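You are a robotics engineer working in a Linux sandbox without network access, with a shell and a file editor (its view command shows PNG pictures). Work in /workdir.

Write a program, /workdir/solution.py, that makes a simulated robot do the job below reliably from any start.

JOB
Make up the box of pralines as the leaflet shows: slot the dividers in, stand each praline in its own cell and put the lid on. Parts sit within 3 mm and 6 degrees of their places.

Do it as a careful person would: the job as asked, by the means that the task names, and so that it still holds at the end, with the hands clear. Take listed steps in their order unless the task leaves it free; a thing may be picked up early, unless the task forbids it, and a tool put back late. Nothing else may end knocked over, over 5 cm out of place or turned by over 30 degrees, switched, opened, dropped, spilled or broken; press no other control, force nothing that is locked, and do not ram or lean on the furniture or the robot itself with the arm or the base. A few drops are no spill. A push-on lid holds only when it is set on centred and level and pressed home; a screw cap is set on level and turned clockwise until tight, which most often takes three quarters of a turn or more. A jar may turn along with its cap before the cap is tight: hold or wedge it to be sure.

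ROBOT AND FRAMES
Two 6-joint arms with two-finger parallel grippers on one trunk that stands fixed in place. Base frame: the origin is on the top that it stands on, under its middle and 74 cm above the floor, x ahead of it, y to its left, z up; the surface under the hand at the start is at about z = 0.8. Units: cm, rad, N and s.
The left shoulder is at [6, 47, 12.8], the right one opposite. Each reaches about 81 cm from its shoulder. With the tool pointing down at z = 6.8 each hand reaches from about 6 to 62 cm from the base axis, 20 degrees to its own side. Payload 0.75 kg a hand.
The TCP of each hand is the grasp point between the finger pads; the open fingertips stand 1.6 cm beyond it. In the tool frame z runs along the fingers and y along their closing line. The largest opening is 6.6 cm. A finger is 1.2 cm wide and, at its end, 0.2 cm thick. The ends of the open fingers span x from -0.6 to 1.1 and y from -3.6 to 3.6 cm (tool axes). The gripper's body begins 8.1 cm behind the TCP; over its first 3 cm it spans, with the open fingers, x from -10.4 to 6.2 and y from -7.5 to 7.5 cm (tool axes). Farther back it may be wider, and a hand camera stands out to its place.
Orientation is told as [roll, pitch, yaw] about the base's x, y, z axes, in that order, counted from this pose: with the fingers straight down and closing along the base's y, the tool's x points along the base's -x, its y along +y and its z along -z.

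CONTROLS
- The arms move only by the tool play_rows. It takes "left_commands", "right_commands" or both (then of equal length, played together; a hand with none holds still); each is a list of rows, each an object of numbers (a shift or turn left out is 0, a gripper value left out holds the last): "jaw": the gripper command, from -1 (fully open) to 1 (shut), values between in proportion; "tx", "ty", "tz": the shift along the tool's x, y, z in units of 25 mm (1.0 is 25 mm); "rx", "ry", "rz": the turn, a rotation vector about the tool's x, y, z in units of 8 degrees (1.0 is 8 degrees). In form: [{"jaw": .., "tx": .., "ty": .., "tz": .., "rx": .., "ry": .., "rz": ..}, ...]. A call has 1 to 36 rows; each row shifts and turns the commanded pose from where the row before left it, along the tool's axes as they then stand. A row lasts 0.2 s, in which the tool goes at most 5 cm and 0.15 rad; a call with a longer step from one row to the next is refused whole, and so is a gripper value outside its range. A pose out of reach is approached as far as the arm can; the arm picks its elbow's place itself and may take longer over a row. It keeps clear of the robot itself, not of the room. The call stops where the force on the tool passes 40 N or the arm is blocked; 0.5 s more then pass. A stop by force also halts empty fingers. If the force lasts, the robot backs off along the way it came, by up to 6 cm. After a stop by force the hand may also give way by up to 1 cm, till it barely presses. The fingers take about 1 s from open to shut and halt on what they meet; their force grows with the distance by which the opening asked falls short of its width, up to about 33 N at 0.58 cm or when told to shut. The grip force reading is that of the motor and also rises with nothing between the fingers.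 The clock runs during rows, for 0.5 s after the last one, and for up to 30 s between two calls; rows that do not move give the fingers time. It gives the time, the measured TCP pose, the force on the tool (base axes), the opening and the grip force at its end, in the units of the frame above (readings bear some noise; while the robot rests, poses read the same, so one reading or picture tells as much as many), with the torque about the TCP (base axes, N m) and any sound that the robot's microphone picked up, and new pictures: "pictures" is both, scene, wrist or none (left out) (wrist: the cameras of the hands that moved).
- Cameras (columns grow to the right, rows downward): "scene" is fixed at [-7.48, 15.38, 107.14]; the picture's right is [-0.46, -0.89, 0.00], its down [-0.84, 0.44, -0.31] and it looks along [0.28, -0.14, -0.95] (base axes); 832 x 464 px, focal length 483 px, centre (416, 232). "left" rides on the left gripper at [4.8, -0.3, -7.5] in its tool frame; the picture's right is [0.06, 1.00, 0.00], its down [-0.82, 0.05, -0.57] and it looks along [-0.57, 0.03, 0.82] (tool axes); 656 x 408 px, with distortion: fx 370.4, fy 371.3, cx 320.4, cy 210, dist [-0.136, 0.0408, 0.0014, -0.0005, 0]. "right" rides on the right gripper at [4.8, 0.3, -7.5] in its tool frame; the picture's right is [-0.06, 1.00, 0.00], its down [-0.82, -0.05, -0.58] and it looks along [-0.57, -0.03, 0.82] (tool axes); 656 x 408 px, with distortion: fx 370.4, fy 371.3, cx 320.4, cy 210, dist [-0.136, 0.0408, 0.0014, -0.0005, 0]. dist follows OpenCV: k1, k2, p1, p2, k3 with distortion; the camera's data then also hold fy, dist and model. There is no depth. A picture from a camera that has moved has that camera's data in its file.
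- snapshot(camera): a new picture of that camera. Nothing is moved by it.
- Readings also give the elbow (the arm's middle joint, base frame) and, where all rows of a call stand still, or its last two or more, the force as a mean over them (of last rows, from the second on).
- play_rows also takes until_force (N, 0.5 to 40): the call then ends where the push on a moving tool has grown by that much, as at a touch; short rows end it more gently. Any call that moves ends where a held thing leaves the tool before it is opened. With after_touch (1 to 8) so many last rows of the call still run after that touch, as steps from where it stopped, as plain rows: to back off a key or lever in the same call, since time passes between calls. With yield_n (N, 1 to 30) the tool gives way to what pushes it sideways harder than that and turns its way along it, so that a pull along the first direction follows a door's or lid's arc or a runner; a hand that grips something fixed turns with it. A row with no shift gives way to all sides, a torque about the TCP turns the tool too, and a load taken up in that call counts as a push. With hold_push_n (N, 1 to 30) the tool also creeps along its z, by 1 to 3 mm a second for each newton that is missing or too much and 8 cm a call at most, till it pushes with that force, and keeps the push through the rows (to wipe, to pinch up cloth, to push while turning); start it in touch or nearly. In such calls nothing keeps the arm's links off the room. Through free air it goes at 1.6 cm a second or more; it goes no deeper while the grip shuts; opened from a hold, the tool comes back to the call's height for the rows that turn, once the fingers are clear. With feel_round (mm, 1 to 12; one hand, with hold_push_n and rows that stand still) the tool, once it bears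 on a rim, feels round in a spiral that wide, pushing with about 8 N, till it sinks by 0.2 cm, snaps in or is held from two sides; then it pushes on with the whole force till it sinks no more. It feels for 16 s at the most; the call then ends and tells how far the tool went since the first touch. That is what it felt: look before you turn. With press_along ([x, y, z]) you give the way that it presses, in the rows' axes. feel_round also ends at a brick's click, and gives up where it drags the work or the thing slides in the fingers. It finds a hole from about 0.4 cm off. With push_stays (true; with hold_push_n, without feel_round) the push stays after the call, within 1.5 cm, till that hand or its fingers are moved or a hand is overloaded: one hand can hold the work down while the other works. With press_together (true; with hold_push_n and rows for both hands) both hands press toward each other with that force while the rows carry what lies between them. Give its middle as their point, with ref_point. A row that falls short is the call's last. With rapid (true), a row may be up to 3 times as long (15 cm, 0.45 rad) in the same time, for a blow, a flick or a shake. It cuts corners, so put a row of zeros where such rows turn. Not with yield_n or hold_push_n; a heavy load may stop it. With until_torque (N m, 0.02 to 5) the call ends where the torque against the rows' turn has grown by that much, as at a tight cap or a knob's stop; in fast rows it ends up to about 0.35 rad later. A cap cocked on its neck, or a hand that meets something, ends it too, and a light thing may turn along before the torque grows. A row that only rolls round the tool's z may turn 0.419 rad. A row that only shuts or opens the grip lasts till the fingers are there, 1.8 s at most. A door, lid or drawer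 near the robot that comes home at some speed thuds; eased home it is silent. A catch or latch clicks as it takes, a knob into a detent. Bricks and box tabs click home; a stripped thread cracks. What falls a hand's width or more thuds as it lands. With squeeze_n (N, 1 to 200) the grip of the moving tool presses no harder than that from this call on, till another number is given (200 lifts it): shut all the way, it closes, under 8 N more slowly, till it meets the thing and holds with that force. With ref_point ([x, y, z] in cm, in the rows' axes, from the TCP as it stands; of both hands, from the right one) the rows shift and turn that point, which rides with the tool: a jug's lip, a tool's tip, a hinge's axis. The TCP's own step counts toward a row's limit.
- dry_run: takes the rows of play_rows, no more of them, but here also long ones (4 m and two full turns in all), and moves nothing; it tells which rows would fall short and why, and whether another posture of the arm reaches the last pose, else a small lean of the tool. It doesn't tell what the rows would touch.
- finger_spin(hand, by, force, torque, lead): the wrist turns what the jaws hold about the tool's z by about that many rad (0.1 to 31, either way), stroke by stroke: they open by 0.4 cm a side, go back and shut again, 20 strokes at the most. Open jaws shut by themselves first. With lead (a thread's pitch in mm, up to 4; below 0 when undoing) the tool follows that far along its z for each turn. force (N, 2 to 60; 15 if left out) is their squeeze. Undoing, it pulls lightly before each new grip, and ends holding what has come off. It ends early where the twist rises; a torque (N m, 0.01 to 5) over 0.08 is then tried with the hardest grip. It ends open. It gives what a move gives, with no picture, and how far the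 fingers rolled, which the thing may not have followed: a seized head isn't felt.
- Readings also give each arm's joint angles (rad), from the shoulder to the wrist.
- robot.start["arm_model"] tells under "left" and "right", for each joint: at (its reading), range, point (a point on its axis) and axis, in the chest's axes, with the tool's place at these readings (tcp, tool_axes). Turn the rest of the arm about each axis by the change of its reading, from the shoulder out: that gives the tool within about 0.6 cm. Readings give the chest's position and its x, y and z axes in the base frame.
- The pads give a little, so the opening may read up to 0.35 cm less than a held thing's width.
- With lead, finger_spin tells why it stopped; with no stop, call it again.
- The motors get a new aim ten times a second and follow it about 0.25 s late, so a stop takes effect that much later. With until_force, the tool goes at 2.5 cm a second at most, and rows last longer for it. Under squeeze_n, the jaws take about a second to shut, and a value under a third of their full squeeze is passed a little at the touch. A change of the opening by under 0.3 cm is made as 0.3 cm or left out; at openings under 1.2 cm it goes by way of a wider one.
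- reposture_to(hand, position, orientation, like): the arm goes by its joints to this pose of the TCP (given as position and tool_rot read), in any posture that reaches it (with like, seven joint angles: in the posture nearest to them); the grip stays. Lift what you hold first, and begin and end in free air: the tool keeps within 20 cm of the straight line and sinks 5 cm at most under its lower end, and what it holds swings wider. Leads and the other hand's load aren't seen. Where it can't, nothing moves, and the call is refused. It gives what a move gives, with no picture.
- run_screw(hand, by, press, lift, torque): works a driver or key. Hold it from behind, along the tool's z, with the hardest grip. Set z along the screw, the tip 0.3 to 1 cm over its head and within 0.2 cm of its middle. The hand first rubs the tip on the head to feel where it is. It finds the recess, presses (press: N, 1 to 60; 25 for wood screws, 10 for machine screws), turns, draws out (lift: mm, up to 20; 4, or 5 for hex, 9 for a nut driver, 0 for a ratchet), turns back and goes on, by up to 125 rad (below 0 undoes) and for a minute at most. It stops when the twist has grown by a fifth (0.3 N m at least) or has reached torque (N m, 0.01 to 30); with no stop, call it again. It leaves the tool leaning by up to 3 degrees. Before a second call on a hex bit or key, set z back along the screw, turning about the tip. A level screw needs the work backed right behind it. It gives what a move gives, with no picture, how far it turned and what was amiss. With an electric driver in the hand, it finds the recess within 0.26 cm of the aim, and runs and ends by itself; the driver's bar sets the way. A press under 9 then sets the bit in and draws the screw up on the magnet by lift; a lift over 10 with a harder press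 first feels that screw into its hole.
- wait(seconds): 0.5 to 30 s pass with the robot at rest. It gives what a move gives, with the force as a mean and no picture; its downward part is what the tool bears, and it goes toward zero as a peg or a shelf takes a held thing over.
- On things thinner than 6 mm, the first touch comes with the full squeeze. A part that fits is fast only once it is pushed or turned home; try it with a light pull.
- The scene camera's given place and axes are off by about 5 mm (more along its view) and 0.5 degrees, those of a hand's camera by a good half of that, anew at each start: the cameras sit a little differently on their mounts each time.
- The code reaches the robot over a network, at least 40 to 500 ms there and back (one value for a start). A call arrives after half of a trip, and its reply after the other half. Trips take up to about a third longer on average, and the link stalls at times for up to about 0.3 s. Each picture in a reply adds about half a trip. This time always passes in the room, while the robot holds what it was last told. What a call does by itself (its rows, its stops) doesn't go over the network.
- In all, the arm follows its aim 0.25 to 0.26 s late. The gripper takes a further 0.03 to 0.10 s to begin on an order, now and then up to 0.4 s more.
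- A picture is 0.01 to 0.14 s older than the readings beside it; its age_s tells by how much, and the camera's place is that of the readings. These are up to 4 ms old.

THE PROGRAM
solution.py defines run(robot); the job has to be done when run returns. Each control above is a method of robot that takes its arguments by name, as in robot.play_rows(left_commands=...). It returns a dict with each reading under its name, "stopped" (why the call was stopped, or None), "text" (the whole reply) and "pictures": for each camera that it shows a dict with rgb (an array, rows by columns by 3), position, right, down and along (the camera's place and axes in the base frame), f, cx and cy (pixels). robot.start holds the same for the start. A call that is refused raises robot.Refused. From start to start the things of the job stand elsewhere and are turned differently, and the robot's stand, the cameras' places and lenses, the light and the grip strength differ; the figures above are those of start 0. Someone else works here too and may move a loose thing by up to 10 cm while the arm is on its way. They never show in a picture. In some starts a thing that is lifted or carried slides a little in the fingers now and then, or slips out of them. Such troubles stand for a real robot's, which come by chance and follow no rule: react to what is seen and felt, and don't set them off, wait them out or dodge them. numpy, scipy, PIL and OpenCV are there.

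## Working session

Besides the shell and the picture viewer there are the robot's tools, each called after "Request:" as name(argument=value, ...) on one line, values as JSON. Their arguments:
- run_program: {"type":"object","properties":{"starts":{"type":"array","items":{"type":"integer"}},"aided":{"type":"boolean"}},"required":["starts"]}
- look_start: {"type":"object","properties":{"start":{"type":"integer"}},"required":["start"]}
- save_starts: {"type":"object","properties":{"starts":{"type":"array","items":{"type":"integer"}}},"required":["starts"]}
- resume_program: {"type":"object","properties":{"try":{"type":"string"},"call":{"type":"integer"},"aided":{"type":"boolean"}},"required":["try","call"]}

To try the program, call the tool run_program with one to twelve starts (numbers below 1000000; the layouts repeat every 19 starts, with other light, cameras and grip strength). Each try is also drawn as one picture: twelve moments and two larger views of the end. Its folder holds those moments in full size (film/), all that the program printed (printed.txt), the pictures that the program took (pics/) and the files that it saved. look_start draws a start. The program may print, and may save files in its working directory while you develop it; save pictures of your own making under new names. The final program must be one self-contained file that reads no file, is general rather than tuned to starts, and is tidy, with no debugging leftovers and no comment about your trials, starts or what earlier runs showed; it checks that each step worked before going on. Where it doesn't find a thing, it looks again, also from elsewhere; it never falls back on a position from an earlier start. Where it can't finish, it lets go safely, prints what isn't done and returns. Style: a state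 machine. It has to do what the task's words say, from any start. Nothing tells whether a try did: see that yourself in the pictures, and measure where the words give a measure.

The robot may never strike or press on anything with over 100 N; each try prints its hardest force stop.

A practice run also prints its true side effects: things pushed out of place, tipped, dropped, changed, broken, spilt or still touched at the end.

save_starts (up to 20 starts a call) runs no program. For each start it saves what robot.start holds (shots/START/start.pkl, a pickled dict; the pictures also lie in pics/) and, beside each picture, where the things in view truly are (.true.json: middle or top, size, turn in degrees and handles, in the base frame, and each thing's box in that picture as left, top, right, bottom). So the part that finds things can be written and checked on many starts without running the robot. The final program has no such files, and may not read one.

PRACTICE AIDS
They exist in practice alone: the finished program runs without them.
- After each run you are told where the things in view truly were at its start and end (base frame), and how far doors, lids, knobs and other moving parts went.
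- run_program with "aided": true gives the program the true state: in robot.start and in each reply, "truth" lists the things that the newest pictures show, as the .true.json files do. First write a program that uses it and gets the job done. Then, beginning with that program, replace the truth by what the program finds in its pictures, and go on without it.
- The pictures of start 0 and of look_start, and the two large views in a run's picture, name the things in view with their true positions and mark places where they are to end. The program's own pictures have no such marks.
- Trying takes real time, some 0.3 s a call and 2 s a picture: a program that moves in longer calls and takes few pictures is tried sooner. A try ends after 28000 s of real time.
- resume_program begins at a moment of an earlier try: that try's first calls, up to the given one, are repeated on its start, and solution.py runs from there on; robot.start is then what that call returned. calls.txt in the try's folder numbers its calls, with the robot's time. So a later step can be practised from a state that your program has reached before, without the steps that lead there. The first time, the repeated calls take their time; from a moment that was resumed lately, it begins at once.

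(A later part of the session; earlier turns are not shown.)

Request:
run_program(starts=[44,45,49,94,60,43,23,40], aided=true)

```text
start 44: the program ran to its end; ended at 1420 s after 581 calls; force stops 0; side effects: none; picture: runs/019_start44/film.png
truly, at the start (base frame, cm): long divider middle [10.9, 26.0, 1.7], turned -90.0 degrees; long divider middle [13.7, 26.0, 1.7], turned -90.0 degrees; short divider middle [16.5, 26.0, 1.7], turned -90.0 degrees; short divider middle [19.3, 26.0, 1.7], turned -90.0 degrees; short divider middle [22.1, 26.0, 1.7], turned -90.0 degrees; dark praline middle [35.9, 2.3, 1.2], turned -173.0 degrees; dark praline middle [2.4, -22.4, 1.2], turned 40.0 degrees; dark praline middle [7.4, -10.9, 1.2], turned -153.0 degrees; dark praline middle [17.4, -15.1, 1.4], turned 0.0 degrees; cherry praline middle [24.3, -47.8, 1.3], turned 55.0 degrees; cherry praline middle [32.4, -40.7, 1.3], turned -16.0 degrees; cherry praline middle [39.3, -21.3, 1.3], turned 105.0 degrees; cherry praline middle [25.4, -28.9, 2.7], turned 44.0 degrees; pistachio praline middle [30.3, -13.8, 1.2], turned 119.0 degrees; pistachio praline middle [33.3, -25.8, 1.4], turned 90.0 degrees; layered praline middle [17.9, -31.1, 2.6], turned 165.0 degrees
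truly, at the end (base frame, cm): long divider middle [22.9, -0.1, 2.1], turned -90.0 degrees; long divider middle [18.9, -0.1, 2.1], turned -90.0 degrees; short divider middle [20.9, -4.1, 2.1], turned 0.0 degrees; short divider middle [20.9, -0.1, 2.1], turned 0.0 degrees; short divider middle [20.8, 3.9, 2.1], turned 0.0 degrees; dark praline middle [17.0, 6.0, 2.4], turned -158.0 degrees; dark praline middle [21.1, 2.0, 2.4], turned -20.0 degrees; dark praline middle [21.0, -2.1, 2.4], turned -159.0 degrees; dark praline middle [24.9, -6.1, 2.4], turned -62.0 degrees; cherry praline middle [16.9, -6.1, 2.5], turned 101.0 degrees; cherry praline middle [20.8, 5.9, 2.5], turned 39.0 degrees; cherry praline middle [24.9, 5.9, 2.5], turned 150.0 degrees; cherry praline middle [21.0, -6.1, 2.5], turned 46.0 degrees; pistachio praline middle [25.0, -2.0, 2.4], turned 106.0 degrees; pistachio praline middle [17.0, 2.0, 2.4], turned -79.0 degrees; layered praline middle [16.9, -2.1, 2.4], turned 179.0 degrees

start 45: the program ran to its end; ended at 1507 s after 696 calls; force stops 0; side effects: none; picture: runs/019_start45/film.png
truly, at the start (base frame, cm): long divider middle [20.9, 36.0, 1.7], turned -90.0 degrees; long divider middle [23.7, 36.0, 1.7], turned -90.0 degrees; short divider middle [26.5, 36.0, 1.7], turned -90.0 degrees; short divider middle [29.3, 36.0, 1.7], turned -90.0 degrees; short divider middle [32.1, 36.0, 1.7], turned -90.0 degrees; dark praline middle [42.6, -7.5, 1.7], turned 79.0 degrees; dark praline middle [28.8, -15.9, 2.6], turned 122.0 degrees; dark praline middle [18.7, -15.2, 1.2], turned 120.0 degrees; dark praline middle [48.1, -9.1, 1.2], turned 143.0 degrees; cherry praline middle [49.4, -17.0, 1.3], turned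 123.0 degrees; cherry praline middle [44.6, -27.0, 1.3], turned -25.0 degrees; cherry praline middle [21.6, -9.6, 2.7], turned -12.0 degrees; cherry praline middle [36.9, -23.0, 2.7], turned 177.0 degrees; pistachio praline middle [43.3, -1.9, 1.2], turned 38.0 degrees; pistachio praline middle [36.9, -15.4, 2.6], turned -105.0 degrees; layered praline middle [42.3, 8.5, 1.2], turned -166.0 degrees
truly, at the end (base frame, cm): long divider middle [33.1, 9.9, 2.1], turned -90.0 degrees; long divider middle [29.1, 9.9, 2.1], turned -90.0 degrees; short divider middle [31.1, 5.9, 2.1], turned 0.0 degrees; short divider middle [31.1, 10.0, 2.1], turned 0.0 degrees; short divider middle [31.1, 13.9, 2.1], turned 0.0 degrees; dark praline middle [31.2, 11.8, 2.4], turned -132.0 degrees; dark praline middle [27.1, 15.9, 2.4], turned -165.0 degrees; dark praline middle [35.0, 3.9, 2.4], turned 147.0 degrees; dark praline middle [31.2, 7.9, 2.4], turned 120.0 degrees; cherry praline middle [31.1, 3.8, 2.5], turned 133.0 degrees; cherry praline middle [27.0, 3.8, 2.5], turned -8.0 degrees; cherry praline middle [31.1, 16.0, 2.5], turned 85.0 degrees; cherry praline middle [35.1, 16.0, 2.5], turned -150.0 degrees; pistachio praline middle [27.0, 11.9, 2.4], turned 52.0 degrees; pistachio praline middle [35.3, 8.0, 2.4], turned -109.0 degrees; layered praline middle [35.1, 11.7, 2.4], turned 90.0 degrees

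start 49: the program ran to its end; ended at 1393 s after 672 calls; force stops 0; side effects: none; picture: runs/019_start49/film.png
truly, at the start (base frame, cm): long divider middle [20.9, 36.0, 1.7], turned -90.0 degrees; long divider middle [23.7, 36.0, 1.7], turned -90.0 degrees; short divider middle [26.5, 36.0, 1.7], turned -90.0 degrees; short divider middle [29.3, 36.0, 1.7], turned -90.0 degrees; short divider middle [32.1, 36.0, 1.7], turned -90.0 degrees; dark praline middle [43.1, 6.2, 1.2], turned -36.0 degrees; dark praline middle [29.1, -10.0, 2.6], turned -3.0 degrees; dark praline middle [13.9, -23.1, 1.2], turned -167.0 degrees; dark praline middle [30.2, -23.2, 2.6], turned 36.0 degrees; cherry praline middle [49.7, 3.9, 1.3], turned 18.0 degrees; cherry praline middle [31.5, -36.2, 1.3], turned -45.0 degrees; cherry praline middle [47.0, -21.4, 1.4], turned -18.0 degrees; cherry praline middle [45.9, -32.3, 1.3], turned -178.0 degrees; pistachio praline middle [42.1, 21.9, 1.2], turned -12.0 degrees; pistachio praline middle [37.9, -2.4, 1.2], turned 14.0 degrees; layered praline middle [47.1, -11.3, 1.2], turned -17.0 degrees
truly, at the end (base frame, cm): long divider middle [33.0, 9.9, 2.1], turned -90.0 degrees; long divider middle [29.0, 9.9, 2.1], turned -90.0 degrees; short divider middle [30.9, 5.9, 2.1], turned 0.0 degrees; short divider middle [30.9, 9.9, 2.1], turned 0.0 degrees; short divider middle [30.9, 13.9, 2.1], turned 0.0 degrees; dark praline middle [26.9, 16.0, 2.4], turned -30.0 degrees; dark praline middle [35.0, 4.0, 2.4], turned -19.0 degrees; dark praline middle [31.0, 11.9, 2.4], turned -120.0 degrees; dark praline middle [31.0, 8.0, 2.4], turned 30.0 degrees; cherry praline middle [35.0, 15.9, 2.5], turned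 3.0 degrees; cherry praline middle [26.8, 3.9, 2.5], turned -32.0 degrees; cherry praline middle [30.9, 15.9, 2.5], turned 0.0 degrees; cherry praline middle [30.9, 3.9, 2.5], turned -136.0 degrees; pistachio praline middle [35.0, 8.0, 2.4], turned -28.0 degrees; pistachio praline middle [27.1, 11.8, 2.4], turned 55.0 degrees; layered praline middle [27.0, 7.7, 2.4], turned 90.0 degrees

start 94: the program ran to its end; ended at 838 s after 352 calls; force stops 0; side effects: none; picture: runs/019_start94/film.png
truly, at the start (base frame, cm): long divider middle [20.9, 36.0, 1.7], turned -90.0 degrees; long divider middle [23.7, 36.0, 1.7], turned -90.0 degrees; short divider middle [26.5, 36.0, 1.7], turned -90.0 degrees; short divider middle [29.3, 36.0, 1.7], turned -90.0 degrees; short divider middle [32.1, 36.0, 1.7], turned -90.0 degrees; dark praline middle [44.5, -15.1, 1.2], turned 1.0 degrees; dark praline middle [19.3, -22.3, 1.2], turned 80.0 degrees; dark praline middle [47.5, -15.6, 1.2], turned -23.0 degrees; dark praline middle [42.8, -0.9, 1.2], turned 5.0 degrees; cherry praline middle [47.2, -25.0, 1.3], turned -51.0 degrees; cherry praline middle [44.3, -34.7, 1.3], turned 86.0 degrees; cherry praline middle [17.0, -4.4, 1.3], turned 168.0 degrees; cherry praline middle [19.7, 4.5, 1.3], turned -172.0 degrees; pistachio praline middle [17.5, 18.2, 1.2], turned 170.0 degrees; pistachio praline middle [15.1, -31.2, 1.2], turned 154.0 degrees; layered praline middle [29.9, -24.7, 2.6], turned 162.0 degrees
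truly, at the end (base frame, cm): long divider middle [32.9, 9.9, 2.1], turned -90.0 degrees; long divider middle [29.0, 9.9, 2.1], turned -90.0 degrees; short divider middle [30.9, 5.9, 2.1], turned 0.0 degrees; short divider middle [30.9, 9.9, 2.1], turned 0.0 degrees; short divider middle [30.9, 13.9, 2.1], turned 0.0 degrees; dark praline middle [31.1, 12.0, 2.4], turned 120.0 degrees; dark praline middle [5.4, -6.1, 1.2], turned 134.0 degrees; dark praline middle [31.0, 7.8, 2.4], turned 26.0 degrees; dark praline middle [35.1, 4.0, 2.4], turned 6.0 degrees; cherry praline middle [47.2, -25.0, 1.3], turned -51.0 degrees; cherry praline middle [44.3, -34.7, 1.3], turned 86.0 degrees; cherry praline middle [17.0, -4.4, 1.3], turned 168.0 degrees; cherry praline middle [19.7, 4.5, 1.3], turned -172.0 degrees; pistachio praline middle [17.5, 18.2, 1.2], turned 170.0 degrees; layered praline middle [29.9, -24.7, 2.6], turned 162.0 degrees; layered praline middle [36.1, -14.0, 2.6], turned 18.0 degrees

start 60: the program ran to its end; ended at 1179 s after 579 calls; force stops 0; side effects: none; picture: runs/019_start60/film.png
truly, at the start (base frame, cm): long divider middle [20.9, 36.0, 1.7], turned -90.0 degrees; long divider middle [23.7, 36.0, 1.7], turned -90.0 degrees; short divider middle [26.5, 36.0, 1.7], turned -90.0 degrees; short divider middle [29.3, 36.0, 1.7], turned -90.0 degrees; short divider middle [32.1, 36.0, 1.7], turned -90.0 degrees; dark praline middle [18.4, -32.8, 1.2], turned 53.0 degrees; dark praline middle [25.8, -16.4, 2.6], turned 127.0 degrees; dark praline middle [12.0, -15.6, 1.2], turned 64.0 degrees; dark praline middle [49.0, -9.1, 1.2], turned 111.0 degrees; cherry praline middle [47.6, -2.4, 1.3], turned 109.0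 degrees; cherry praline middle [32.1, -3.9, 1.3], turned -52.0 degrees; cherry praline middle [42.5, -7.6, 1.5], turned -132.0 degrees; cherry praline middle [31.0, -26.0, 2.7], turned -56.0 degrees; pistachio praline middle [41.6, 14.6, 1.2], turned -95.0 degrees; pistachio praline middle [18.5, -27.1, 1.2], turned -56.0 degrees; layered praline middle [18.9, 2.7, 1.2], turned -28.0 degrees
truly, at the end (base frame, cm): long divider middle [33.0, 10.0, 2.1], turned -90.0 degrees; long divider middle [29.0, 10.0, 2.1], turned -90.0 degrees; short divider middle [31.0, 5.9, 2.1], turned 0.0 degrees; short divider middle [31.0, 9.9, 2.1], turned 0.0 degrees; short divider middle [31.0, 13.9, 2.1], turned 0.0 degrees; dark praline middle [30.6, 7.6, 2.4], turned 49.0 degrees; dark praline middle [35.1, 4.0, 2.4], turned 112.0 degrees; dark praline middle [27.1, 16.0, 2.4], turned 98.0 degrees; dark praline middle [30.6, 12.2, 2.4], turned 136.0 degrees; cherry praline middle [31.0, 3.8, 2.5], turned 110.0 degrees; cherry praline middle [30.9, 16.0, 2.5], turned -21.0 degrees; cherry praline middle [35.0, 16.0, 2.5], turned -14.0 degrees; cherry praline middle [27.1, 3.8, 2.5], turned -42.0 degrees; pistachio praline middle [27.1, 11.8, 2.4], turned -124.0 degrees; pistachio praline middle [35.1, 8.1, 2.4], turned -35.0 degrees; layered praline middle [35.1, 11.8, 2.4], turned 1.0 degrees

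start 43: the program ran to its end; ended at 1313 s after 535 calls; force stops 0; side effects: none; picture: runs/019_start43/film.png
truly, at the start (base frame, cm): long divider middle [20.9, 21.0, 1.7], turned -90.0 degrees; long divider middle [23.7, 21.0, 1.7], turned -90.0 degrees; short divider middle [26.5, 21.0, 1.7], turned -90.0 degrees; short divider middle [29.3, 21.0, 1.7], turned -90.0 degrees; short divider middle [32.1, 21.0, 1.7], turned -90.0 degrees; dark praline middle [33.0, -33.9, 2.6], turned 144.0 degrees; dark praline middle [49.4, -21.5, 1.2], turned 129.0 degrees; dark praline middle [38.7, -50.4, 1.2], turned -10.0 degrees; dark praline middle [43.7, -24.3, 1.2], turned 51.0 degrees; cherry praline middle [45.7, -43.5, 1.3], turned -121.0 degrees; cherry praline middle [26.3, -49.3, 1.3], turned 65.0 degrees; cherry praline middle [26.7, -28.8, 2.7], turned 169.0 degrees; cherry praline middle [34.1, -26.1, 2.7], turned 69.0 degrees; pistachio praline middle [18.1, -28.9, 1.2], turned -99.0 degrees; pistachio praline middle [50.3, -10.5, 1.2], turned 175.0 degrees; layered praline middle [32.7, -52.0, 1.2], turned 80.0 degrees
truly, at the end (base frame, cm): long divider middle [33.0, -5.1, 2.1], turned -89.0 degrees; long divider middle [29.0, -5.1, 2.1], turned -89.0 degrees; short divider middle [31.0, -9.1, 2.1], turned 0.0 degrees; short divider middle [31.0, -5.0, 2.1], turned 1.0 degrees; short divider middle [31.0, -1.0, 2.1], turned 1.0 degrees; dark praline middle [31.0, -3.0, 2.4], turned 159.0 degrees; dark praline middle [27.0, 1.0, 2.4], turned 169.0 degrees; dark praline middle [35.1, -11.0, 2.4], turned 36.0 degrees; dark praline middle [31.1, -7.1, 2.4], turned 81.0 degrees; cherry praline middle [34.9, 1.0, 2.5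], turned -73.0 degrees; cherry praline middle [31.1, 1.0, 2.5], turned 173.0 degrees; cherry praline middle [27.0, -11.2, 2.5], turned 169.0 degrees; cherry praline middle [31.0, -11.1, 2.5], turned 85.0 degrees; pistachio praline middle [35.1, -6.9, 2.4], turned -101.0 degrees; pistachio praline middle [27.2, -3.0, 2.4], turned -141.0 degrees; layered praline middle [35.0, -3.0, 2.4], turned -180.0 degrees

start 23: the program ran to its end; ended at 1147 s after 552 calls; force stops 0; side effects: none; picture: runs/019_start23/film.png
truly, at the start (base frame, cm): long divider middle [15.9, 31.0, 1.7], turned -90.0 degrees; long divider middle [18.7, 31.0, 1.7], turned -90.0 degrees; short divider middle [21.5, 31.0, 1.7], turned -90.0 degrees; short divider middle [24.3, 31.0, 1.7], turned -90.0 degrees; short divider middle [27.1, 31.0, 1.7], turned -90.0 degrees; dark praline middle [7.9, 9.6, 1.2], turned -117.0 degrees; dark praline middle [29.0, -15.0, 2.6], turned 153.0 degrees; dark praline middle [6.1, -11.7, 1.2], turned -50.0 degrees; dark praline middle [21.9, -18.4, 2.6], turned 150.0 degrees; cherry praline middle [43.8, -25.0, 1.3], turned -77.0 degrees; cherry praline middle [38.2, 3.3, 1.3], turned 161.0 degrees; cherry praline middle [23.9, -41.5, 1.3], turned 25.0 degrees; cherry praline middle [9.5, -18.7, 1.3], turned -147.0 degrees; pistachio praline middle [13.4, 2.9, 1.2], turned 33.0 degrees; pistachio praline middle [37.4, 10.0, 1.2], turned -142.0 degrees; layered praline middle [27.7, -9.1, 1.2], turned 113.0 degrees
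truly, at the end (base frame, cm): long divider middle [27.9, 4.9, 2.1], turned -90.0 degrees; long divider middle [24.0, 4.9, 2.1], turned -90.0 degrees; short divider middle [26.0, 0.9, 2.1], turned 0.0 degrees; short divider middle [26.0, 4.9, 2.1], turned 0.0 degrees; short divider middle [26.0, 8.9, 2.1], turned 0.0 degrees; dark praline middle [26.0, 7.0, 2.4], turned 167.0 degrees; dark praline middle [30.2, -1.0, 2.4], turned 76.0 degrees; dark praline middle [21.9, 10.9, 2.4], turned 44.0 degrees; dark praline middle [25.6, 2.6, 2.4], turned 136.0 degrees; cherry praline middle [25.9, -1.0, 2.5], turned -60.0 degrees; cherry praline middle [30.0, 11.0, 2.5], turned 163.0 degrees; cherry praline middle [21.9, -1.0, 2.5], turned 55.0 degrees; cherry praline middle [26.1, 11.0, 2.5], turned 168.0 degrees; pistachio praline middle [29.5, 2.4, 2.4], turned 12.0 degrees; pistachio praline middle [22.0, 6.9, 2.4], turned -153.0 degrees; layered praline middle [21.6, 2.8, 2.4], turned 90.0 degrees

start 40: the program ran to its end; ended at 1389 s after 547 calls; force stops 0; side effects: none; picture: runs/019_start40/film.png
truly, at the start (base frame, cm): long divider middle [20.9, 36.0, 1.7], turned -90.0 degrees; long divider middle [23.7, 36.0, 1.7], turned -90.0 degrees; short divider middle [26.5, 36.0, 1.7], turned -90.0 degrees; short divider middle [29.3, 36.0, 1.7], turned -90.0 degrees; short divider middle [32.1, 36.0, 1.7], turned -90.0 degrees; dark praline middle [49.1, 1.4, 1.2], turned -140.0 degrees; dark praline middle [43.4, -9.4, 1.2], turned 29.0 degrees; dark praline middle [35.5, -26.6, 2.6], turned 141.0 degrees; cherry praline middle [35.4, -14.7, 2.7], turned 142.0 degrees; cherry praline middle [19.2, -9.7, 1.3], turned -171.0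 degrees; cherry praline middle [12.3, -5.3, 1.3], turned 55.0 degrees; cherry praline middle [12.5, -17.6, 1.3], turned -17.0 degrees; pistachio praline middle [32.0, -6.8, 2.6], turned 147.0 degrees; pistachio praline middle [18.9, -21.5, 1.2], turned 102.0 degrees; layered praline middle [43.9, -2.4, 1.2], turned 8.0 degrees; layered praline middle [31.9, -37.8, 1.2], turned 93.0 degrees
truly, at the end (base frame, cm): long divider middle [33.0, 9.9, 2.1], turned -90.0 degrees; long divider middle [29.0, 9.9, 2.1], turned -90.0 degrees; short divider middle [31.0, 5.9, 2.1], turned 0.0 degrees; short divider middle [31.0, 9.9, 2.1], turned 0.0 degrees; short divider middle [31.0, 13.9, 2.1], turned 0.0 degrees; dark praline middle [27.0, 15.9, 2.4], turned -155.0 degrees; dark praline middle [31.1, 8.0, 2.4], turned -173.0 degrees; dark praline middle [31.1, 12.0, 2.4], turned 76.0 degrees; dark praline middle [35.0, 3.9, 2.4], turned 141.0 degrees; cherry praline middle [31.0, 16.0, 2.5], turned -124.0 degrees; cherry praline middle [26.9, 3.9, 2.5], turned -127.0 degrees; cherry praline middle [34.9, 16.0, 2.5], turned 106.0 degrees; cherry praline middle [30.9, 3.9, 2.5], turned -48.0 degrees; pistachio praline middle [27.0, 12.0, 2.4], turned 165.0 degrees; pistachio praline middle [35.2, 8.1, 2.4], turned 128.0 degrees; layered praline middle [35.0, 11.2, 2.4], turned -60.0 degrees
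```

```bash
cd /workdir && ls runs | tail -12 && wc -l src/*.py && grep -H SETBACK runs/019*/printed.txt | cut -c1-200
```

```text
018_start38
018_start39
018_start41
018_start75
019_start23
019_start40
019_start43
019_start44
019_start45
019_start49
019_start60
019_start94
  101 src/10_geometry.py
   26 src/15_debug.py
  195 src/20_picture.py
  215 src/30_shapes.py
  222 src/35_pralines.py
  218 src/40_arm.py
   45 src/50_calibration.py
  128 src/60_room.py
  125 src/70_planning.py
  412 src/90_job.py
 1687 total
runs/019_start23/printed.txt:SETBACK the divider did not go into its slots
runs/019_start23/printed.txt:SETBACK the divider did not go into its slots
runs/019_start23/printed.txt:SETBACK the left arm was stopped: stopped in row 36 (left hand): the held thing left the tool; the commanded pose is now the measured one
runs/019_start23/printed.txt:SETBACK the lid slipped out of the fingers
runs/019_start23/printed.txt:SETBACK the fingers missed the lid
runs/019_start23/printed.txt:SETBACK the lid is not where it was
runs/019_start23/printed.txt:SETBACK the lid is not where it was
runs/019_start23/printed.txt:SETBACK the lid is not where it was
runs/019_start23/printed.txt:SETBACK the lid is not where it was
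runs/019_start23/printed.txt:SETBACK no lid is in sight
runs/019_start40/printed.txt:SETBACK the divider did not go into its slots
runs/019_start40/printed.txt:SETBACK the divider did not go into its slots
runs/019_start40/printed.txt:SETBACK the dark praline is not where it was
runs/019_start43/printed.txt:SETBACK the divider did not go into its slots
runs/019_start43/printed.txt:SETBACK the divider did not go into its slots
runs/019_start43/printed.txt:SETBACK the divider did not go into its slots
runs/019_start43/printed.txt:SETBACK the divider did not go into its slots
runs/019_start43/printed.txt:SETBACK the left hand did not get to its place
runs/019_start43/printed.txt:SETBACK the dark praline is not where it was
runs/019_start43/printed.txt:SETBACK the layered praline is not where it was
runs/019_start44/printed.txt:SETBACK the divider did not go into its slots
runs/019_start44/printed.txt:SETBACK no dark praline is in sight
runs/019_start44/printed.txt:SETBACK the right arm was stopped: stopped in row 8 (right hand): the held thing left the tool; the commanded pose is now the measured one
runs/019_start44/printed.txt:SETBACK the pistachio praline slipped out of the fingers
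runs/019_start45/printed.txt:SETBACK the divider did not go into its slots
runs/019_start45/printed.txt:SETBACK the divider did not go into its slots
runs/019_start45/printed.txt:SETBACK the divider did not go into its slots
runs/019_start45/printed.txt:SETBACK the layered praline is not where it was
runs/019_start49/printed.txt:SETBACK the divider did not go into its slots
runs/019_start49/printed.txt:SETBACK the divider did not go into its slots
runs/019_start49/printed.txt:SETBACK the divider did not go into its slots
runs/019_start49/printed.txt:SETBACK the divider did not go into its slots
runs/019_start49/printed.txt:SETBACK the divider did not go into its slots
runs/019_start49/printed.txt:SETBACK the divider did not go into its slots
runs/019_start49/printed.txt:SETBACK the cherry praline is not where it was
runs/019_start49/printed.txt:SETBACK the layered praline is not where it was
runs/019_start60/printed.txt:SETBACK the left arm was stopped: stopped in row 18 (left hand): the held thing left the tool; the commanded pose is now the measured one
runs/019_start60/printed.txt:SETBACK the lid slipped out of the fingers
runs/019_start60/printed.txt:SETBACK the fingers missed the lid
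runs/019_start60/printed.txt:SETBACK the fingers missed the lid
runs/019_start60/printed.txt:SETBACK the fingers missed the lid
runs/019_start60/printed.txt:SETBACK the fingers missed the lid
runs/019_start60/printed.txt:SETBACK the fingers missed the lid
runs/019_start60/printed.txt:SETBACK the fingers missed the lid
runs/019_start94/printed.txt:SETBACK the divider did not go into its slots
runs/019_start94/printed.txt:SETBACK the divider did not go into its slots
runs/019_start94/printed.txt:SETBACK the divider did not go into its slots
runs/019_start94/printed.txt:SETBACK the right arm was stopped: stopped in row 21 (right hand): the held thing left the tool; the commanded pose is now the measured one
runs/019_start94/printed.txt:SETBACK the dark praline slipped out of the fingers
runs/019_start94/printed.txt:SETBACK the dark praline is not where it was
runs/019_start94/printed.txt:SETBACK the dark praline is not where it was
runs/019_start94/printed.txt:SETBACK a dark praline is out of reach
runs/019_start94/printed.txt:SETBACK the dark praline is not where it was
runs/019_start94/printed.txt:SETBACK a dark praline is out of reach
runs/019_start94/printed.txt:SETBACK the dark praline has moved
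```

```bash
cd /workdir && cat src/90_job.py
```

```text
# ---------------------------------------------------------------- the job

SURVEY = {"left": [(14, 14, 0.3), (36, 4, 0.5), (46, 20, 0.3), (44, 38, 0), (22, 30, 0.3)],
          "right": [(14, -10, -0.3), (36, -6, -0.5), (46, -20, -0.3), (44, -42, 0), (28, -44, 0), (22, -26, -0.3)]}


class Job:
    def __init__(self, robot):
        self.robot = robot
        self.left, self.right = self.arms = [Arm(robot, "left"), Arm(robot, "right")]
        self.calibration = Calibration(self.arms)
        self.slotted = []
        self.filled = []
        self.things = []
        self.surveys = self.setbacks = self.centrings = 0
        self.room = self.thing = self.plan = self.grip = self.offset = None

    # ---- looking

    def park(self, arm):
        arm.travel(tool_at((33, 42 * arm.side, 26), 0, 0.1), 18)

    def employ(self, arm):
        """Have the other hand out of the way."""
        other = self.right if arm is self.left else self.left
        if distance(other.pose[:3, 3], (33, 42 * other.side)) > 3 or other.pose[2, 3] < 20:
            self.park(other)

    def overview(self):
        """Pictures from the scene camera and from both hands, wherever they are."""
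        scene = Picture(self.robot.snapshot(camera="scene")["pictures"]["scene"])
        record(scene)  #D
        return [scene] + [arm.look() for arm in self.arms]

    def sight(self, arm, name, shape, view, span=1.0):
        """Look at a fixed thing from a viewpoint and, if it is there, calibrate by it."""
        arm.travel(arm.viewpoint(self.calibration.pose_of(name)[:3, 3] + 2 * UP, *view), 8)
        picture = arm.look()
        pose = invert(picture.pose) @ self.calibration.pose_of(name)
        fit = shape.search(picture, pose, span)
        note(name, arm.name, picture.index, fit.share, fit.agreeing, mm(difference(picture.pose @ fit.pose, self.calibration.pose_of(name))))  #D
        if fit.share > 0.75 and fit.agreeing > 60:
            self.calibration.add(name, picture, fit)
            return True
        return False

    def locate(self, picture, name, shape):
        """The pose of a fixed thing as a hand sees it from where it is now."""
        expected = self.calibration.pose_of(name)
        fit = shape.fit(picture, invert(picture.pose) @ expected, (0.15, 0.006), (6, 4, 3, 2))
        note("  locate", name, picture.index, fit.share, fit.agreeing, mm(difference(picture.arm.pose, picture.pose @ fit.pose @ invert(expected) @ picture.arm.pose))[:3])  #D
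        return picture.pose @ fit.pose if fit.agreeing > 25 else expected

    # ---- states

    def set_up_cameras(self):
        for arm in self.arms:
            self.park(arm)
            wide = arm.look()
            arm.open_to(1.4)
            arm.mount = fit_mount([wide, arm.look()], arm.mount)
            arm.open_to(WIDEST)
        return self.find_box

    def find_box(self):
        self.pictures = self.overview()
        patches = sorted((patch for p in self.pictures for patch in blue_patches(p)), key=lambda patch: -patch[3])
        for patch in patches[:4]:
            self.calibration.places["box"] = np.array(patch[:3])
            if self.sight(self.right, "box", BoxShape(), (32, 0, -0.1), 3.5):
                return self.calibrate
        raise Setback("the box was not found")

    def calibrate(self):
        for arm in (self.right, self.left):
            seen = arm is self.right or self.sight(arm, "box", BoxShape(), (32, 0, -0.1), 3.5)
            for view in ((27, -0.6, 0), (25, 0.7, 0), (24, 0, 0.3)):
                seen += self.sight(arm, "box", BoxShape(), view, (3.5, 2, 1, 1)[seen])
            if seen < 3:
                raise Setback(f"the {arm.name} hand does not see the box well")
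            if arm is self.right:
                self.park(arm)
        return self.survey

    def survey(self):
        """Look over the whole table with both hands."""
        STATE["tag"] = "survey"  #D
        self.pictures, swing = [], 0.4 * np.sin(2.2 * self.surveys)
        self.surveys += 1
        for arm in (self.left, self.right):
            self.employ(arm)
            for x, y, twist in SURVEY[arm.name]:
                arm.travel(arm.viewpoint(np.array([x, y, 0.0]), 35, twist + swing, -0.25), 18)
                self.pictures.append(arm.look())
        self.park(self.right)
        self.room = self.left.room = self.right.room = Room(self.pictures, self.calibration.pose_of("box"))
        self.things = self.room.spot(self.pictures)
        note("things", [(t.kind.name[:2], round(float(t.merit)), t.place[:2].round()) for t in self.things])  #D
        return self.find_rack if len(self.slotted) < len(DIVIDERS) else self.choose

    def find_rack(self):
        box, shape = self.calibration.places["box"], RackShape(DIVIDERS)
        patches = [patch for p in self.pictures for patch in wooden_patches(p) if distance(patch, box) > 15]
        for patch in sorted(patches, key=lambda patch: distance(patch, box))[:4]:
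            self.calibration.places["rack"] = np.r_[patch[:2], box[2]]
            if self.sight(self.left, "rack", shape, (28, 0, -0.1), 3) and self.sight(self.left, "rack", shape, (22, -0.9, 0)):
                return self.post_watch
        raise Setback("the rack was not found")

    def divider_grip(self, divider):
        """The tool's pose in the divider's frame: as upright as the arm's reach allows."""
        slot = shift(z=4) @ self.calibration.pose_of("box") @ divider.in_box
        pinch = shift(0, -1.0 if divider.long else 0, DIVIDER_HEIGHT - 0.95)
        grips = [pinch @ tool_at((0, 0, 0), -np.pi / 2, lean) @ shift(-0.22, 0, -1.55) for lean in np.radians([0, 8, 16, 24, 30])]
        return next((grip for grip in grips if self.left.chain.reaches(slot @ grip, 2.5)), grips[-1])

    def post_watch(self):
        """Set the right hand where it sees the face of the next dividers and is out of the left one's way."""
        box, long = self.calibration.pose_of("box"), DIVIDERS[len(self.slotted)].long
        work = [shift(z=rise) @ box @ d.in_box @ self.divider_grip(d) for d in DIVIDERS if d.long == long for rise in (0, d.show_height + 1)]
        twist = self.calibration.places["box"][2] + (0.7 if long else 1.5) - bearing(box[:3, 3] - self.right.chain.shoulder)
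        views = [self.right.viewpoint(box[:3, 3] + 2.5 * UP, gap, twist, 0.25) for gap in range(28, 46)]
        view = next((view for view in views if min(gap_between_hands(view, pose) for pose in work) > 5), views[-1])
        note("watch gap", 28 + [v is view for v in views].index(True))  #D
        self.right.travel(view, 14)
        return self.take_divider

    def take_divider(self):
        divider, arm = DIVIDERS[len(self.slotted)], self.left
        STATE["tag"] = f"div{len(self.slotted)}"  #D
        grip = self.divider_grip(divider)
        arm.open_to(1.8)
        arm.travel(shift(z=1.6) @ self.calibration.pose_of("rack") @ divider.in_rack @ grip, 8)
        slot = self.locate(arm.look(), "rack", RackShape(DIVIDERS[len(self.slotted):])) @ divider.in_rack
        arm.approach(slot @ grip, 0.12, 3)
        arm.squeeze(200)
        note("  grip", arm.opening, arm.grip_force)  #D
        self.grip = to_pose(to_vector(invert(slot) @ arm.pose @ invert(grip)) * [0, 1, 1, 1, 0, 0]) @ grip
        arm.move(shift(z=3) @ arm.pose, speed=1)
        return self.slot_divider

    def watch_divider(self, divider, box, expected, spans=()):
        """Fit the divider as the right hand sees it, near an expected pose in the box."""
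        picture, tool = self.right.look(), invert(box) @ self.left.pose
        seen = invert(picture.pose) @ self.locate(picture, "box", BoxShape(self.slotted))
        fit = fit_divider(picture, seen, self.slotted, divider, expected, tool, spans)
        LOG[-1]["extra"] = dict(box=seen, div=fit.pose, k=len(self.slotted), tool=tool)  #D
        note("  watch", fit.share, fit.agreeing, "slip", mm(to_vector(self.grip @ invert(tool) @ fit.pose))[1:4], "at", mm(to_vector(invert(divider.in_box) @ fit.pose)))  #D
        return fit

    def slot_divider(self):
        """Lead the lower end of the tilted divider into its slot and against the wall, then level the divider down."""
        divider, arm = DIVIDERS[len(self.slotted)], self.left
        box, tilt, aside = self.calibration.pose_of("box"), 0.5 / divider.half_length, 0.08 * np.sin(2.1 * self.setbacks)

        def tool_for(along, height, pitch, slot=divider.in_box):
            return box @ slot @ shift(aside, along, height) @ turn(x=pitch) @ self.grip

        def miss(goal):
            return difference(arm.pose, goal)[:3] @ (box @ divider.in_box)[:3, :3]

        arm.travel(tool_for(0.3, divider.show_height, tilt, (divider if divider.long else DIVIDERS[2]).in_box), min(9, arm.pose[2, 3] + 1))
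        box = self.locate(arm.look(), "box", BoxShape(self.slotted))
        tool = invert(box) @ arm.pose
        held = self.watch_divider(divider, box, tool @ invert(self.grip), (0.6, 1.5))
        if held.share < 0.45 or held.agreeing < 25:
            raise Setback("the divider is not in the fingers")
        slip = to_vector(invert(held.pose) @ tool @ invert(self.grip)) * [0, 1, 1, 1, 0, 0]
        self.grip = to_pose(slip * np.where(np.abs(slip) < [1, 0.15, 0.15, 0.008, 1, 1], 0.5, 1)) @ self.grip
        if not divider.long:
            arm.move(tool_for(0.3, 3.5, tilt))
            box = self.locate(arm.look(), "box", BoxShape(self.slotted))
        above, inside = tool_for(0.2, 2.75, tilt), tool_for(-0.2, 1.45, tilt)
        arm.approach(above, origin=unit(difference(above, inside)[:3]))
        arm.move(inside, speed=0.2, trust=0)
        note("  P2", 10 * miss(inside), arm.reply["left_wrist_force"])  #D
        aside -= 0.8 * miss(inside)[0]
        arm.move(tool_for(-0.22, 0.95, 0.8 * tilt), tool_for(-0.03, 0.45, 0), speed=0.2, trust=0)
        note("  P3", 10 * (miss(tool_for(-0.03, 0.45, 0)) + [aside, 0, 0]), arm.reply["left_wrist_force"])  #D
        if miss(tool_for(0, 0.45, 0))[2] < 0.35:
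            arm.move(tool_for(0.03, -0.45, 0), speed=0.25, trust=0)
        note("  P4", mm(to_vector(invert(box @ divider.in_box) @ arm.pose @ invert(self.grip))), arm.reply["left_wrist_force"])  #D
        if miss(tool_for(0, 0, 0))[2] > 0.3 or not is_seated(divider, self.watch_divider(divider, box, divider.in_box)):
            arm.move(tool_for(0, 3.3, 0), speed=0.6, trust=0)
            raise Setback("the divider did not go into its slots")
        arm.open_to(1.3)
        arm.move(shift(z=4) @ arm.pose, speed=1)
        self.slotted.append(divider)
        self.setbacks = 0
        if len(self.slotted) == len(DIVIDERS):
            return self.choose
        return self.take_divider if DIVIDERS[len(self.slotted)].long == divider.long else self.post_watch

    # ---- pralines and lid

    def empty_cells(self, kind):
        return [(0, 0)] if kind is LID else [cell for cell in PATTERN if PATTERN[cell] is kind and cell not in self.filled]

    def box_shape(self, *held):
        """The box with all that is in it, and with things held over it."""
        return BoxShape(self.slotted, [(*cell, PATTERN[cell].seat_height) for cell in self.filled]
                        + [apply(invert(self.room.box), thing.place) for thing in held])

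    def plan_move(self, arms):
        others = [other for other in self.things if distance(other.place, self.thing.place) > 2.2]
        planner = Planner(self.room, self.arms, self.thing, others)
        return best_plan(plan for arm in arms for plan in planner.plans(arm, self.empty_cells(self.thing.kind)))

    def close_views(self, arm, place, back):
        """Three poses from which a hand sees a place, from as different sides as are handy."""
        outward = bearing(place - arm.chain.shoulder)
        views = [(tool_at(place, outward + twist, lean) @ shift(1.5, 0, -back), 0.04 * twist ** 2 + 0.5 * lean ** 2)
                 for twist, lean in product(np.linspace(-1.6, 1.6, 9), (-0.2, 0, 0.2, 0.4, 0.55))]
        views = [(pose, cost) for pose, cost in views if arm.chain.reaches(pose) and self.room.is_clear(pose)]
        if not views:
            return [arm.viewpoint(place, 2 * back + 12, twist, 0.1) for twist in (0, -0.7, 0.7)]
        rays, costs = unit(np.array([place - (pose @ arm.mount)[:3, 3] for pose, _ in views])), np.array([cost for _, cost in views])
        chosen = [costs.argmin()]
        while len(chosen) < 3:
            chosen.append((np.linalg.norm(rays[:, None] - rays[chosen], axis=2).min(1).clip(0, 0.45) - costs).argmax())
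        return [views[k][0] for k in chosen]

    def choose(self):
        """Pick what to fetch next, in the leaflet's order."""
        kind = next(kind for kind in PRALINES + [LID] if self.empty_cells(kind))
        self.thing = max((thing for thing in self.things if thing.kind is kind), key=lambda thing: thing.merit, default=None)
        if self.thing is None:
            raise Setback(f"no {kind.name} is in sight", self.survey)
        return self.inspect

    def inspect(self):
        """Look at the chosen thing from close by, and plan its move."""
        kind, place, pictures = self.thing.kind, self.thing.place, []
        STATE["tag"] = f"inspect {kind.name}"  #D
        self.things = [thing for thing in self.things if thing is not self.thing]
        rough = self.plan_move(self.arms)
        if rough is None:
            raise Setback(f"a {kind.name} is out of reach", self.choose)
        arm = rough.arm
        self.employ(arm)
        arm.open_to(WIDEST)
        for view in self.close_views(arm, place, 11 if kind is LID else 7):
            arm.travel(view, 8.5)
            pictures.append(arm.look())
        spotted = self.room.spot(pictures)
        seeds = distinct([thing for thing in spotted if distance(thing.place, place) < 6] + [Thing(kind, shift(*place), 0, -UP)])
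        near = [search_body(pictures, seed.kind, seed.guesses()) for seed in seeds]
        note("  inspect", pictures[0].index, [(t.kind.name[:2], round(float(t.merit), 1), t.place, round(np.degrees(tilt_of(t.pose)))) for t in near], "expected", place)  #D
        near = [thing for thing in near if thing.merit > thing.kind.least_merit]
        self.thing = min((thing for thing in near if thing.kind is kind), key=lambda thing: distance(thing.place, place), default=None)
        if self.thing is None:
            arm.travel(arm.viewpoint(place, 32, 0, -0.25), 8.5)
            self.things = distinct([thing for thing in self.room.spot([arm.look()]) if distance(thing.place, place) > 2] + self.things)
            raise Setback(f"the {kind.name} is not where it was", self.choose)
        self.things = distinct([self.thing] + near + self.things + spotted)
        self.plan = self.plan_move([arm]) or self.plan_move(self.arms)
        if self.plan is None:
            self.thing.merit = 0
            raise Setback(f"no way was found to move the {kind.name}", self.choose)
        note("  plan", arm.name, float(self.plan.cost), self.plan.cell, self.plan.goal[:3, 3], np.degrees([tilt_of(self.plan.goal)]), [np.degrees(arm.chain.to_polar(x @ self.plan.grip)[3:]) for x in (self.thing.pose, self.plan.goal)])  #D
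        return self.take

    def holds(self):
        return self.plan.arm.opening > 1.5 and self.plan.arm.opening < 2 * self.thing.kind.body.radius + 0.6

    def take(self):
        arm, kind = self.plan.arm, self.thing.kind
        STATE["tag"] = f"take {kind.name}"  #D
        self.employ(arm)
        arm.open_to(2 * kind.body.radius + GRIP_PLAY)
        arm.travel(shift(z=3) @ self.thing.pose @ self.plan.grip, 7.5)
        seen = refine_body([arm.look()], kind, [self.thing.pose], (0.3, 0.3, 0.05, 0.002, 0.002, 0.002 if kind in ROUND else 0.05))
        note("  before", len(LOG) - 1, float(seen.merit), mm(difference(seen.pose, self.thing.pose)))  #D
        LOG[-1]["extra"] = dict(kind=kind.name, pose=seen.pose)  #D
        if seen.merit < 0.6 * kind.least_merit:
            raise Setback(f"the {kind.name} has moved", self.inspect)
        arm.approach(seen.pose @ self.plan.grip, 0.1, 3)
        arm.squeeze(kind.squeeze)
        note("  grip", arm.opening, arm.grip_force)  #D
        if not self.holds():
            arm.open_to(2 * kind.body.radius + GRIP_PLAY)
            raise Setback(f"the fingers missed the {kind.name}", self.inspect)
        self.grip = invert(seen.pose) @ arm.pose
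        self.grip = self.grip @ shift(y=invert(self.grip)[1, 3])
        self.grip[:3, :3] = self.plan.grip[:3, :3]
        self.things = [thing for thing in self.things if thing is not self.thing]
        arm.move(shift(z=3) @ arm.pose, speed=1)
        return self.put_lid if kind is LID else self.put

    def hover(self, rise, height, leeway):
        """Carry the thing over its goal and see how it sits in the fingers; give the goal as the hand sees it."""
        arm, kind, goal = self.plan.arm, self.thing.kind, self.plan.goal
        if self.holds():
            arm.travel(shift(z=rise) @ goal @ self.grip, height)
        if not self.holds():
            self.thing = Thing(kind, shift(*arm.pose[:2, 3], self.thing.place[2]))
            raise Setback(f"the {kind.name} slipped out of the fingers", self.inspect)
        picture = arm.look()
        held = refine_body([picture], kind, [arm.pose @ invert(self.grip)], leeway)
        note("  held", picture.index, float(held.merit), arm.opening, mm(difference(held.pose, arm.pose @ invert(self.grip))))  #D
        LOG[-1]["extra"] = dict(kind=kind.name, pose=held.pose)  #D
        if held.merit > 0.4 * kind.least_merit:
            self.grip = invert(held.pose) @ arm.pose
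        return self.locate(picture, "box", self.box_shape(held)) @ invert(self.room.box) @ goal if self.plan.cell else goal

    def put(self):
        """Set the praline down, on the table or as deep in its cell as the fingers fit between the dividers."""
        arm, kind, cell = self.plan.arm, self.thing.kind, self.plan.cell
        STATE["tag"] = f"put {kind.name}"  #D
        goal = self.hover(3, 8.5, (0.06, 0.06, 0.3, 0.002, 0.002, 0.002))
        rise = max(0.1, self.room.least_rise(self.plan.goal @ self.grip, arm.opening + 0.1))
        arm.approach(shift(z=rise + 0.45) @ goal @ self.grip, 0.06 if cell else 0.15)
        arm.move(shift(z=rise) @ goal @ self.grip, speed=0.25, trust=0)
        note("  down", float(rise), mm(difference(arm.pose, shift(z=rise) @ goal @ self.grip))[:3], arm.reply[f"{arm.name}_wrist_force"])  #D
        arm.open_to(arm.opening + 0.34 if cell else 2 * kind.body.radius + GRIP_PLAY)
        note("  opened", arm.opening, mm(difference(arm.pose, shift(z=rise) @ goal @ self.grip))[:3])  #D
        arm.move(shift(z=0.8) @ arm.pose, shift(z=3.5) @ arm.pose, speed=0.6, trust=0)
        if not cell:
            self.thing = Thing(kind, shift(*goal[:2, 3], kind.body.height / 2))
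            return self.inspect
        self.filled.append(cell)
        self.centrings = 0
        return self.check_cell

    def see_cell(self):
        """The middle of the cell as the hand over it sees it, and the praline in it."""
        kind, picture = self.thing.kind, self.plan.arm.look()
        seat = self.locate(picture, "box", self.box_shape()) @ shift(*self.plan.cell, kind.seat_height)
        seen = refine_body([picture], kind, [seat], (0.3, 0.3, 0.02, 0.002, 0.002, 0.002 if kind in ROUND else 0.1), 0.45)
        LOG[-1]["extra"] = dict(kind=kind.name, pose=seen.pose, cell=self.plan.cell)  #D
        note("  CELL", kind.name, self.plan.cell, picture.index, float(seen.merit), mm(to_vector(invert(seat) @ seen.pose)))  #D
        return seat, seen

    def check_cell(self):
        kind, cell = self.thing.kind, self.plan.cell
        STATE["tag"] = f"check {kind.name}"  #D
        self.plan.arm.open_to(WIDEST)
        seat, seen = self.see_cell()
        self.offset = to_vector(invert(seat) @ seen.pose)
        if (np.hypot(*self.offset[:2]) > 0.19 or abs(self.offset[5]) > 0.06) and self.centrings < 4:
            return self.centre
        self.setbacks = 0
        return self.choose

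    def centre(self):
        """Push a praline into the middle of its cell by closing the fingers on its top."""
        kind, cell, across = self.thing.kind, self.plan.cell, bearing(self.offset)
        STATE["tag"] = f"centre {kind.name}"  #D
        self.centrings += 1
        seat = self.room.box @ shift(*cell, kind.seat_height)
        across = bearing(seat[:3, 0]) + (across if kind in ROUND else across - wrap(across, np.pi / 2))
        planner = Planner(self.room, self.arms, Thing(kind, seat), [])
        plan = best_plan(plan for arm in self.arms for plan in planner.centrings(arm, cell, across))
        if plan is None:
            return self.choose
        self.plan, arm = plan, plan.arm
        opening = 2 * (kind.body.radius + np.hypot(*self.offset[:2])) + 0.3
        rise = self.room.least_rise(seat @ plan.grip, opening)
        self.employ(arm)
        arm.open_to(opening)
        arm.travel(shift(z=3) @ seat @ plan.grip, min(8, arm.pose[2, 3]) if distance(arm.pose[:3, 3], seat[:3, 3]) < 2 else 8)
        tool = self.locate(arm.look(), "box", self.box_shape()) @ invert(self.room.box) @ seat @ plan.grip
        arm.approach(shift(z=rise) @ tool, 0.06)
        arm.squeeze(kind.squeeze)
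        note("  centre", arm.name, float(rise), arm.opening, arm.grip_force)  #D
        arm.open_to(max(arm.opening + 0.5, opening - 0.4))
        arm.move(shift(z=0.8) @ arm.pose, shift(z=3.5) @ arm.pose, speed=0.6, trust=0)
        return self.check_cell

    def put_lid(self):
        arm = self.plan.arm
        STATE["tag"] = "put lid"  #D
        goal = self.hover(3.5, 9.5, (0.15, 0.15, 0.15, 0.03, 0.03, 0.06))
        arm.approach(shift(z=2.2) @ goal @ self.grip)
        arm.look()  #D
        for rise in (1.5, 1.0, 0.5, 0, -0.4):  #D
            arm.move(shift(z=rise) @ goal @ self.grip, speed=0.3, trust=0)  #D
            note("  lid", rise, mm(difference(arm.pose, goal @ self.grip)), arm.reply[f"{arm.name}_wrist_force"], arm.reply["text"][-120:] if "sound" in arm.reply["text"] else "")  #D
        arm.look()  #D
        arm.open_to(WIDEST)
        arm.move(shift(z=5) @ arm.pose, speed=1)
        for view in self.close_views(arm, goal[:3, 3], 11):  #D
            arm.travel(view, 10)  #D
            arm.look()  #D
        return self.finish

    def finish(self):
        for arm in self.arms:
            self.park(arm)


def is_seated(divider, fit):
    offset = to_vector(invert(divider.in_box) @ fit.pose)
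    return fit.share > 0.4 and offset[2] + abs(offset[3]) * divider.half_length < 0.22


def run(robot):
    robot = Spy(robot)  #D
    job = Job(robot)
    state = job.set_up_cameras
    try:  #D
      while state and job.setbacks < 8:
        try:
            note("STATE", state.__name__, robot.calls, robot.clock)  #D
            state = state()
        except Setback as setback:
            state = setback.state or state
            job.setbacks += 1
            print("SETBACK", setback)
    finally:  #D
        robot.save(); note('calls', robot.calls, 'clock', robot.clock)  #D
        print(" " * 3000)  #D
```

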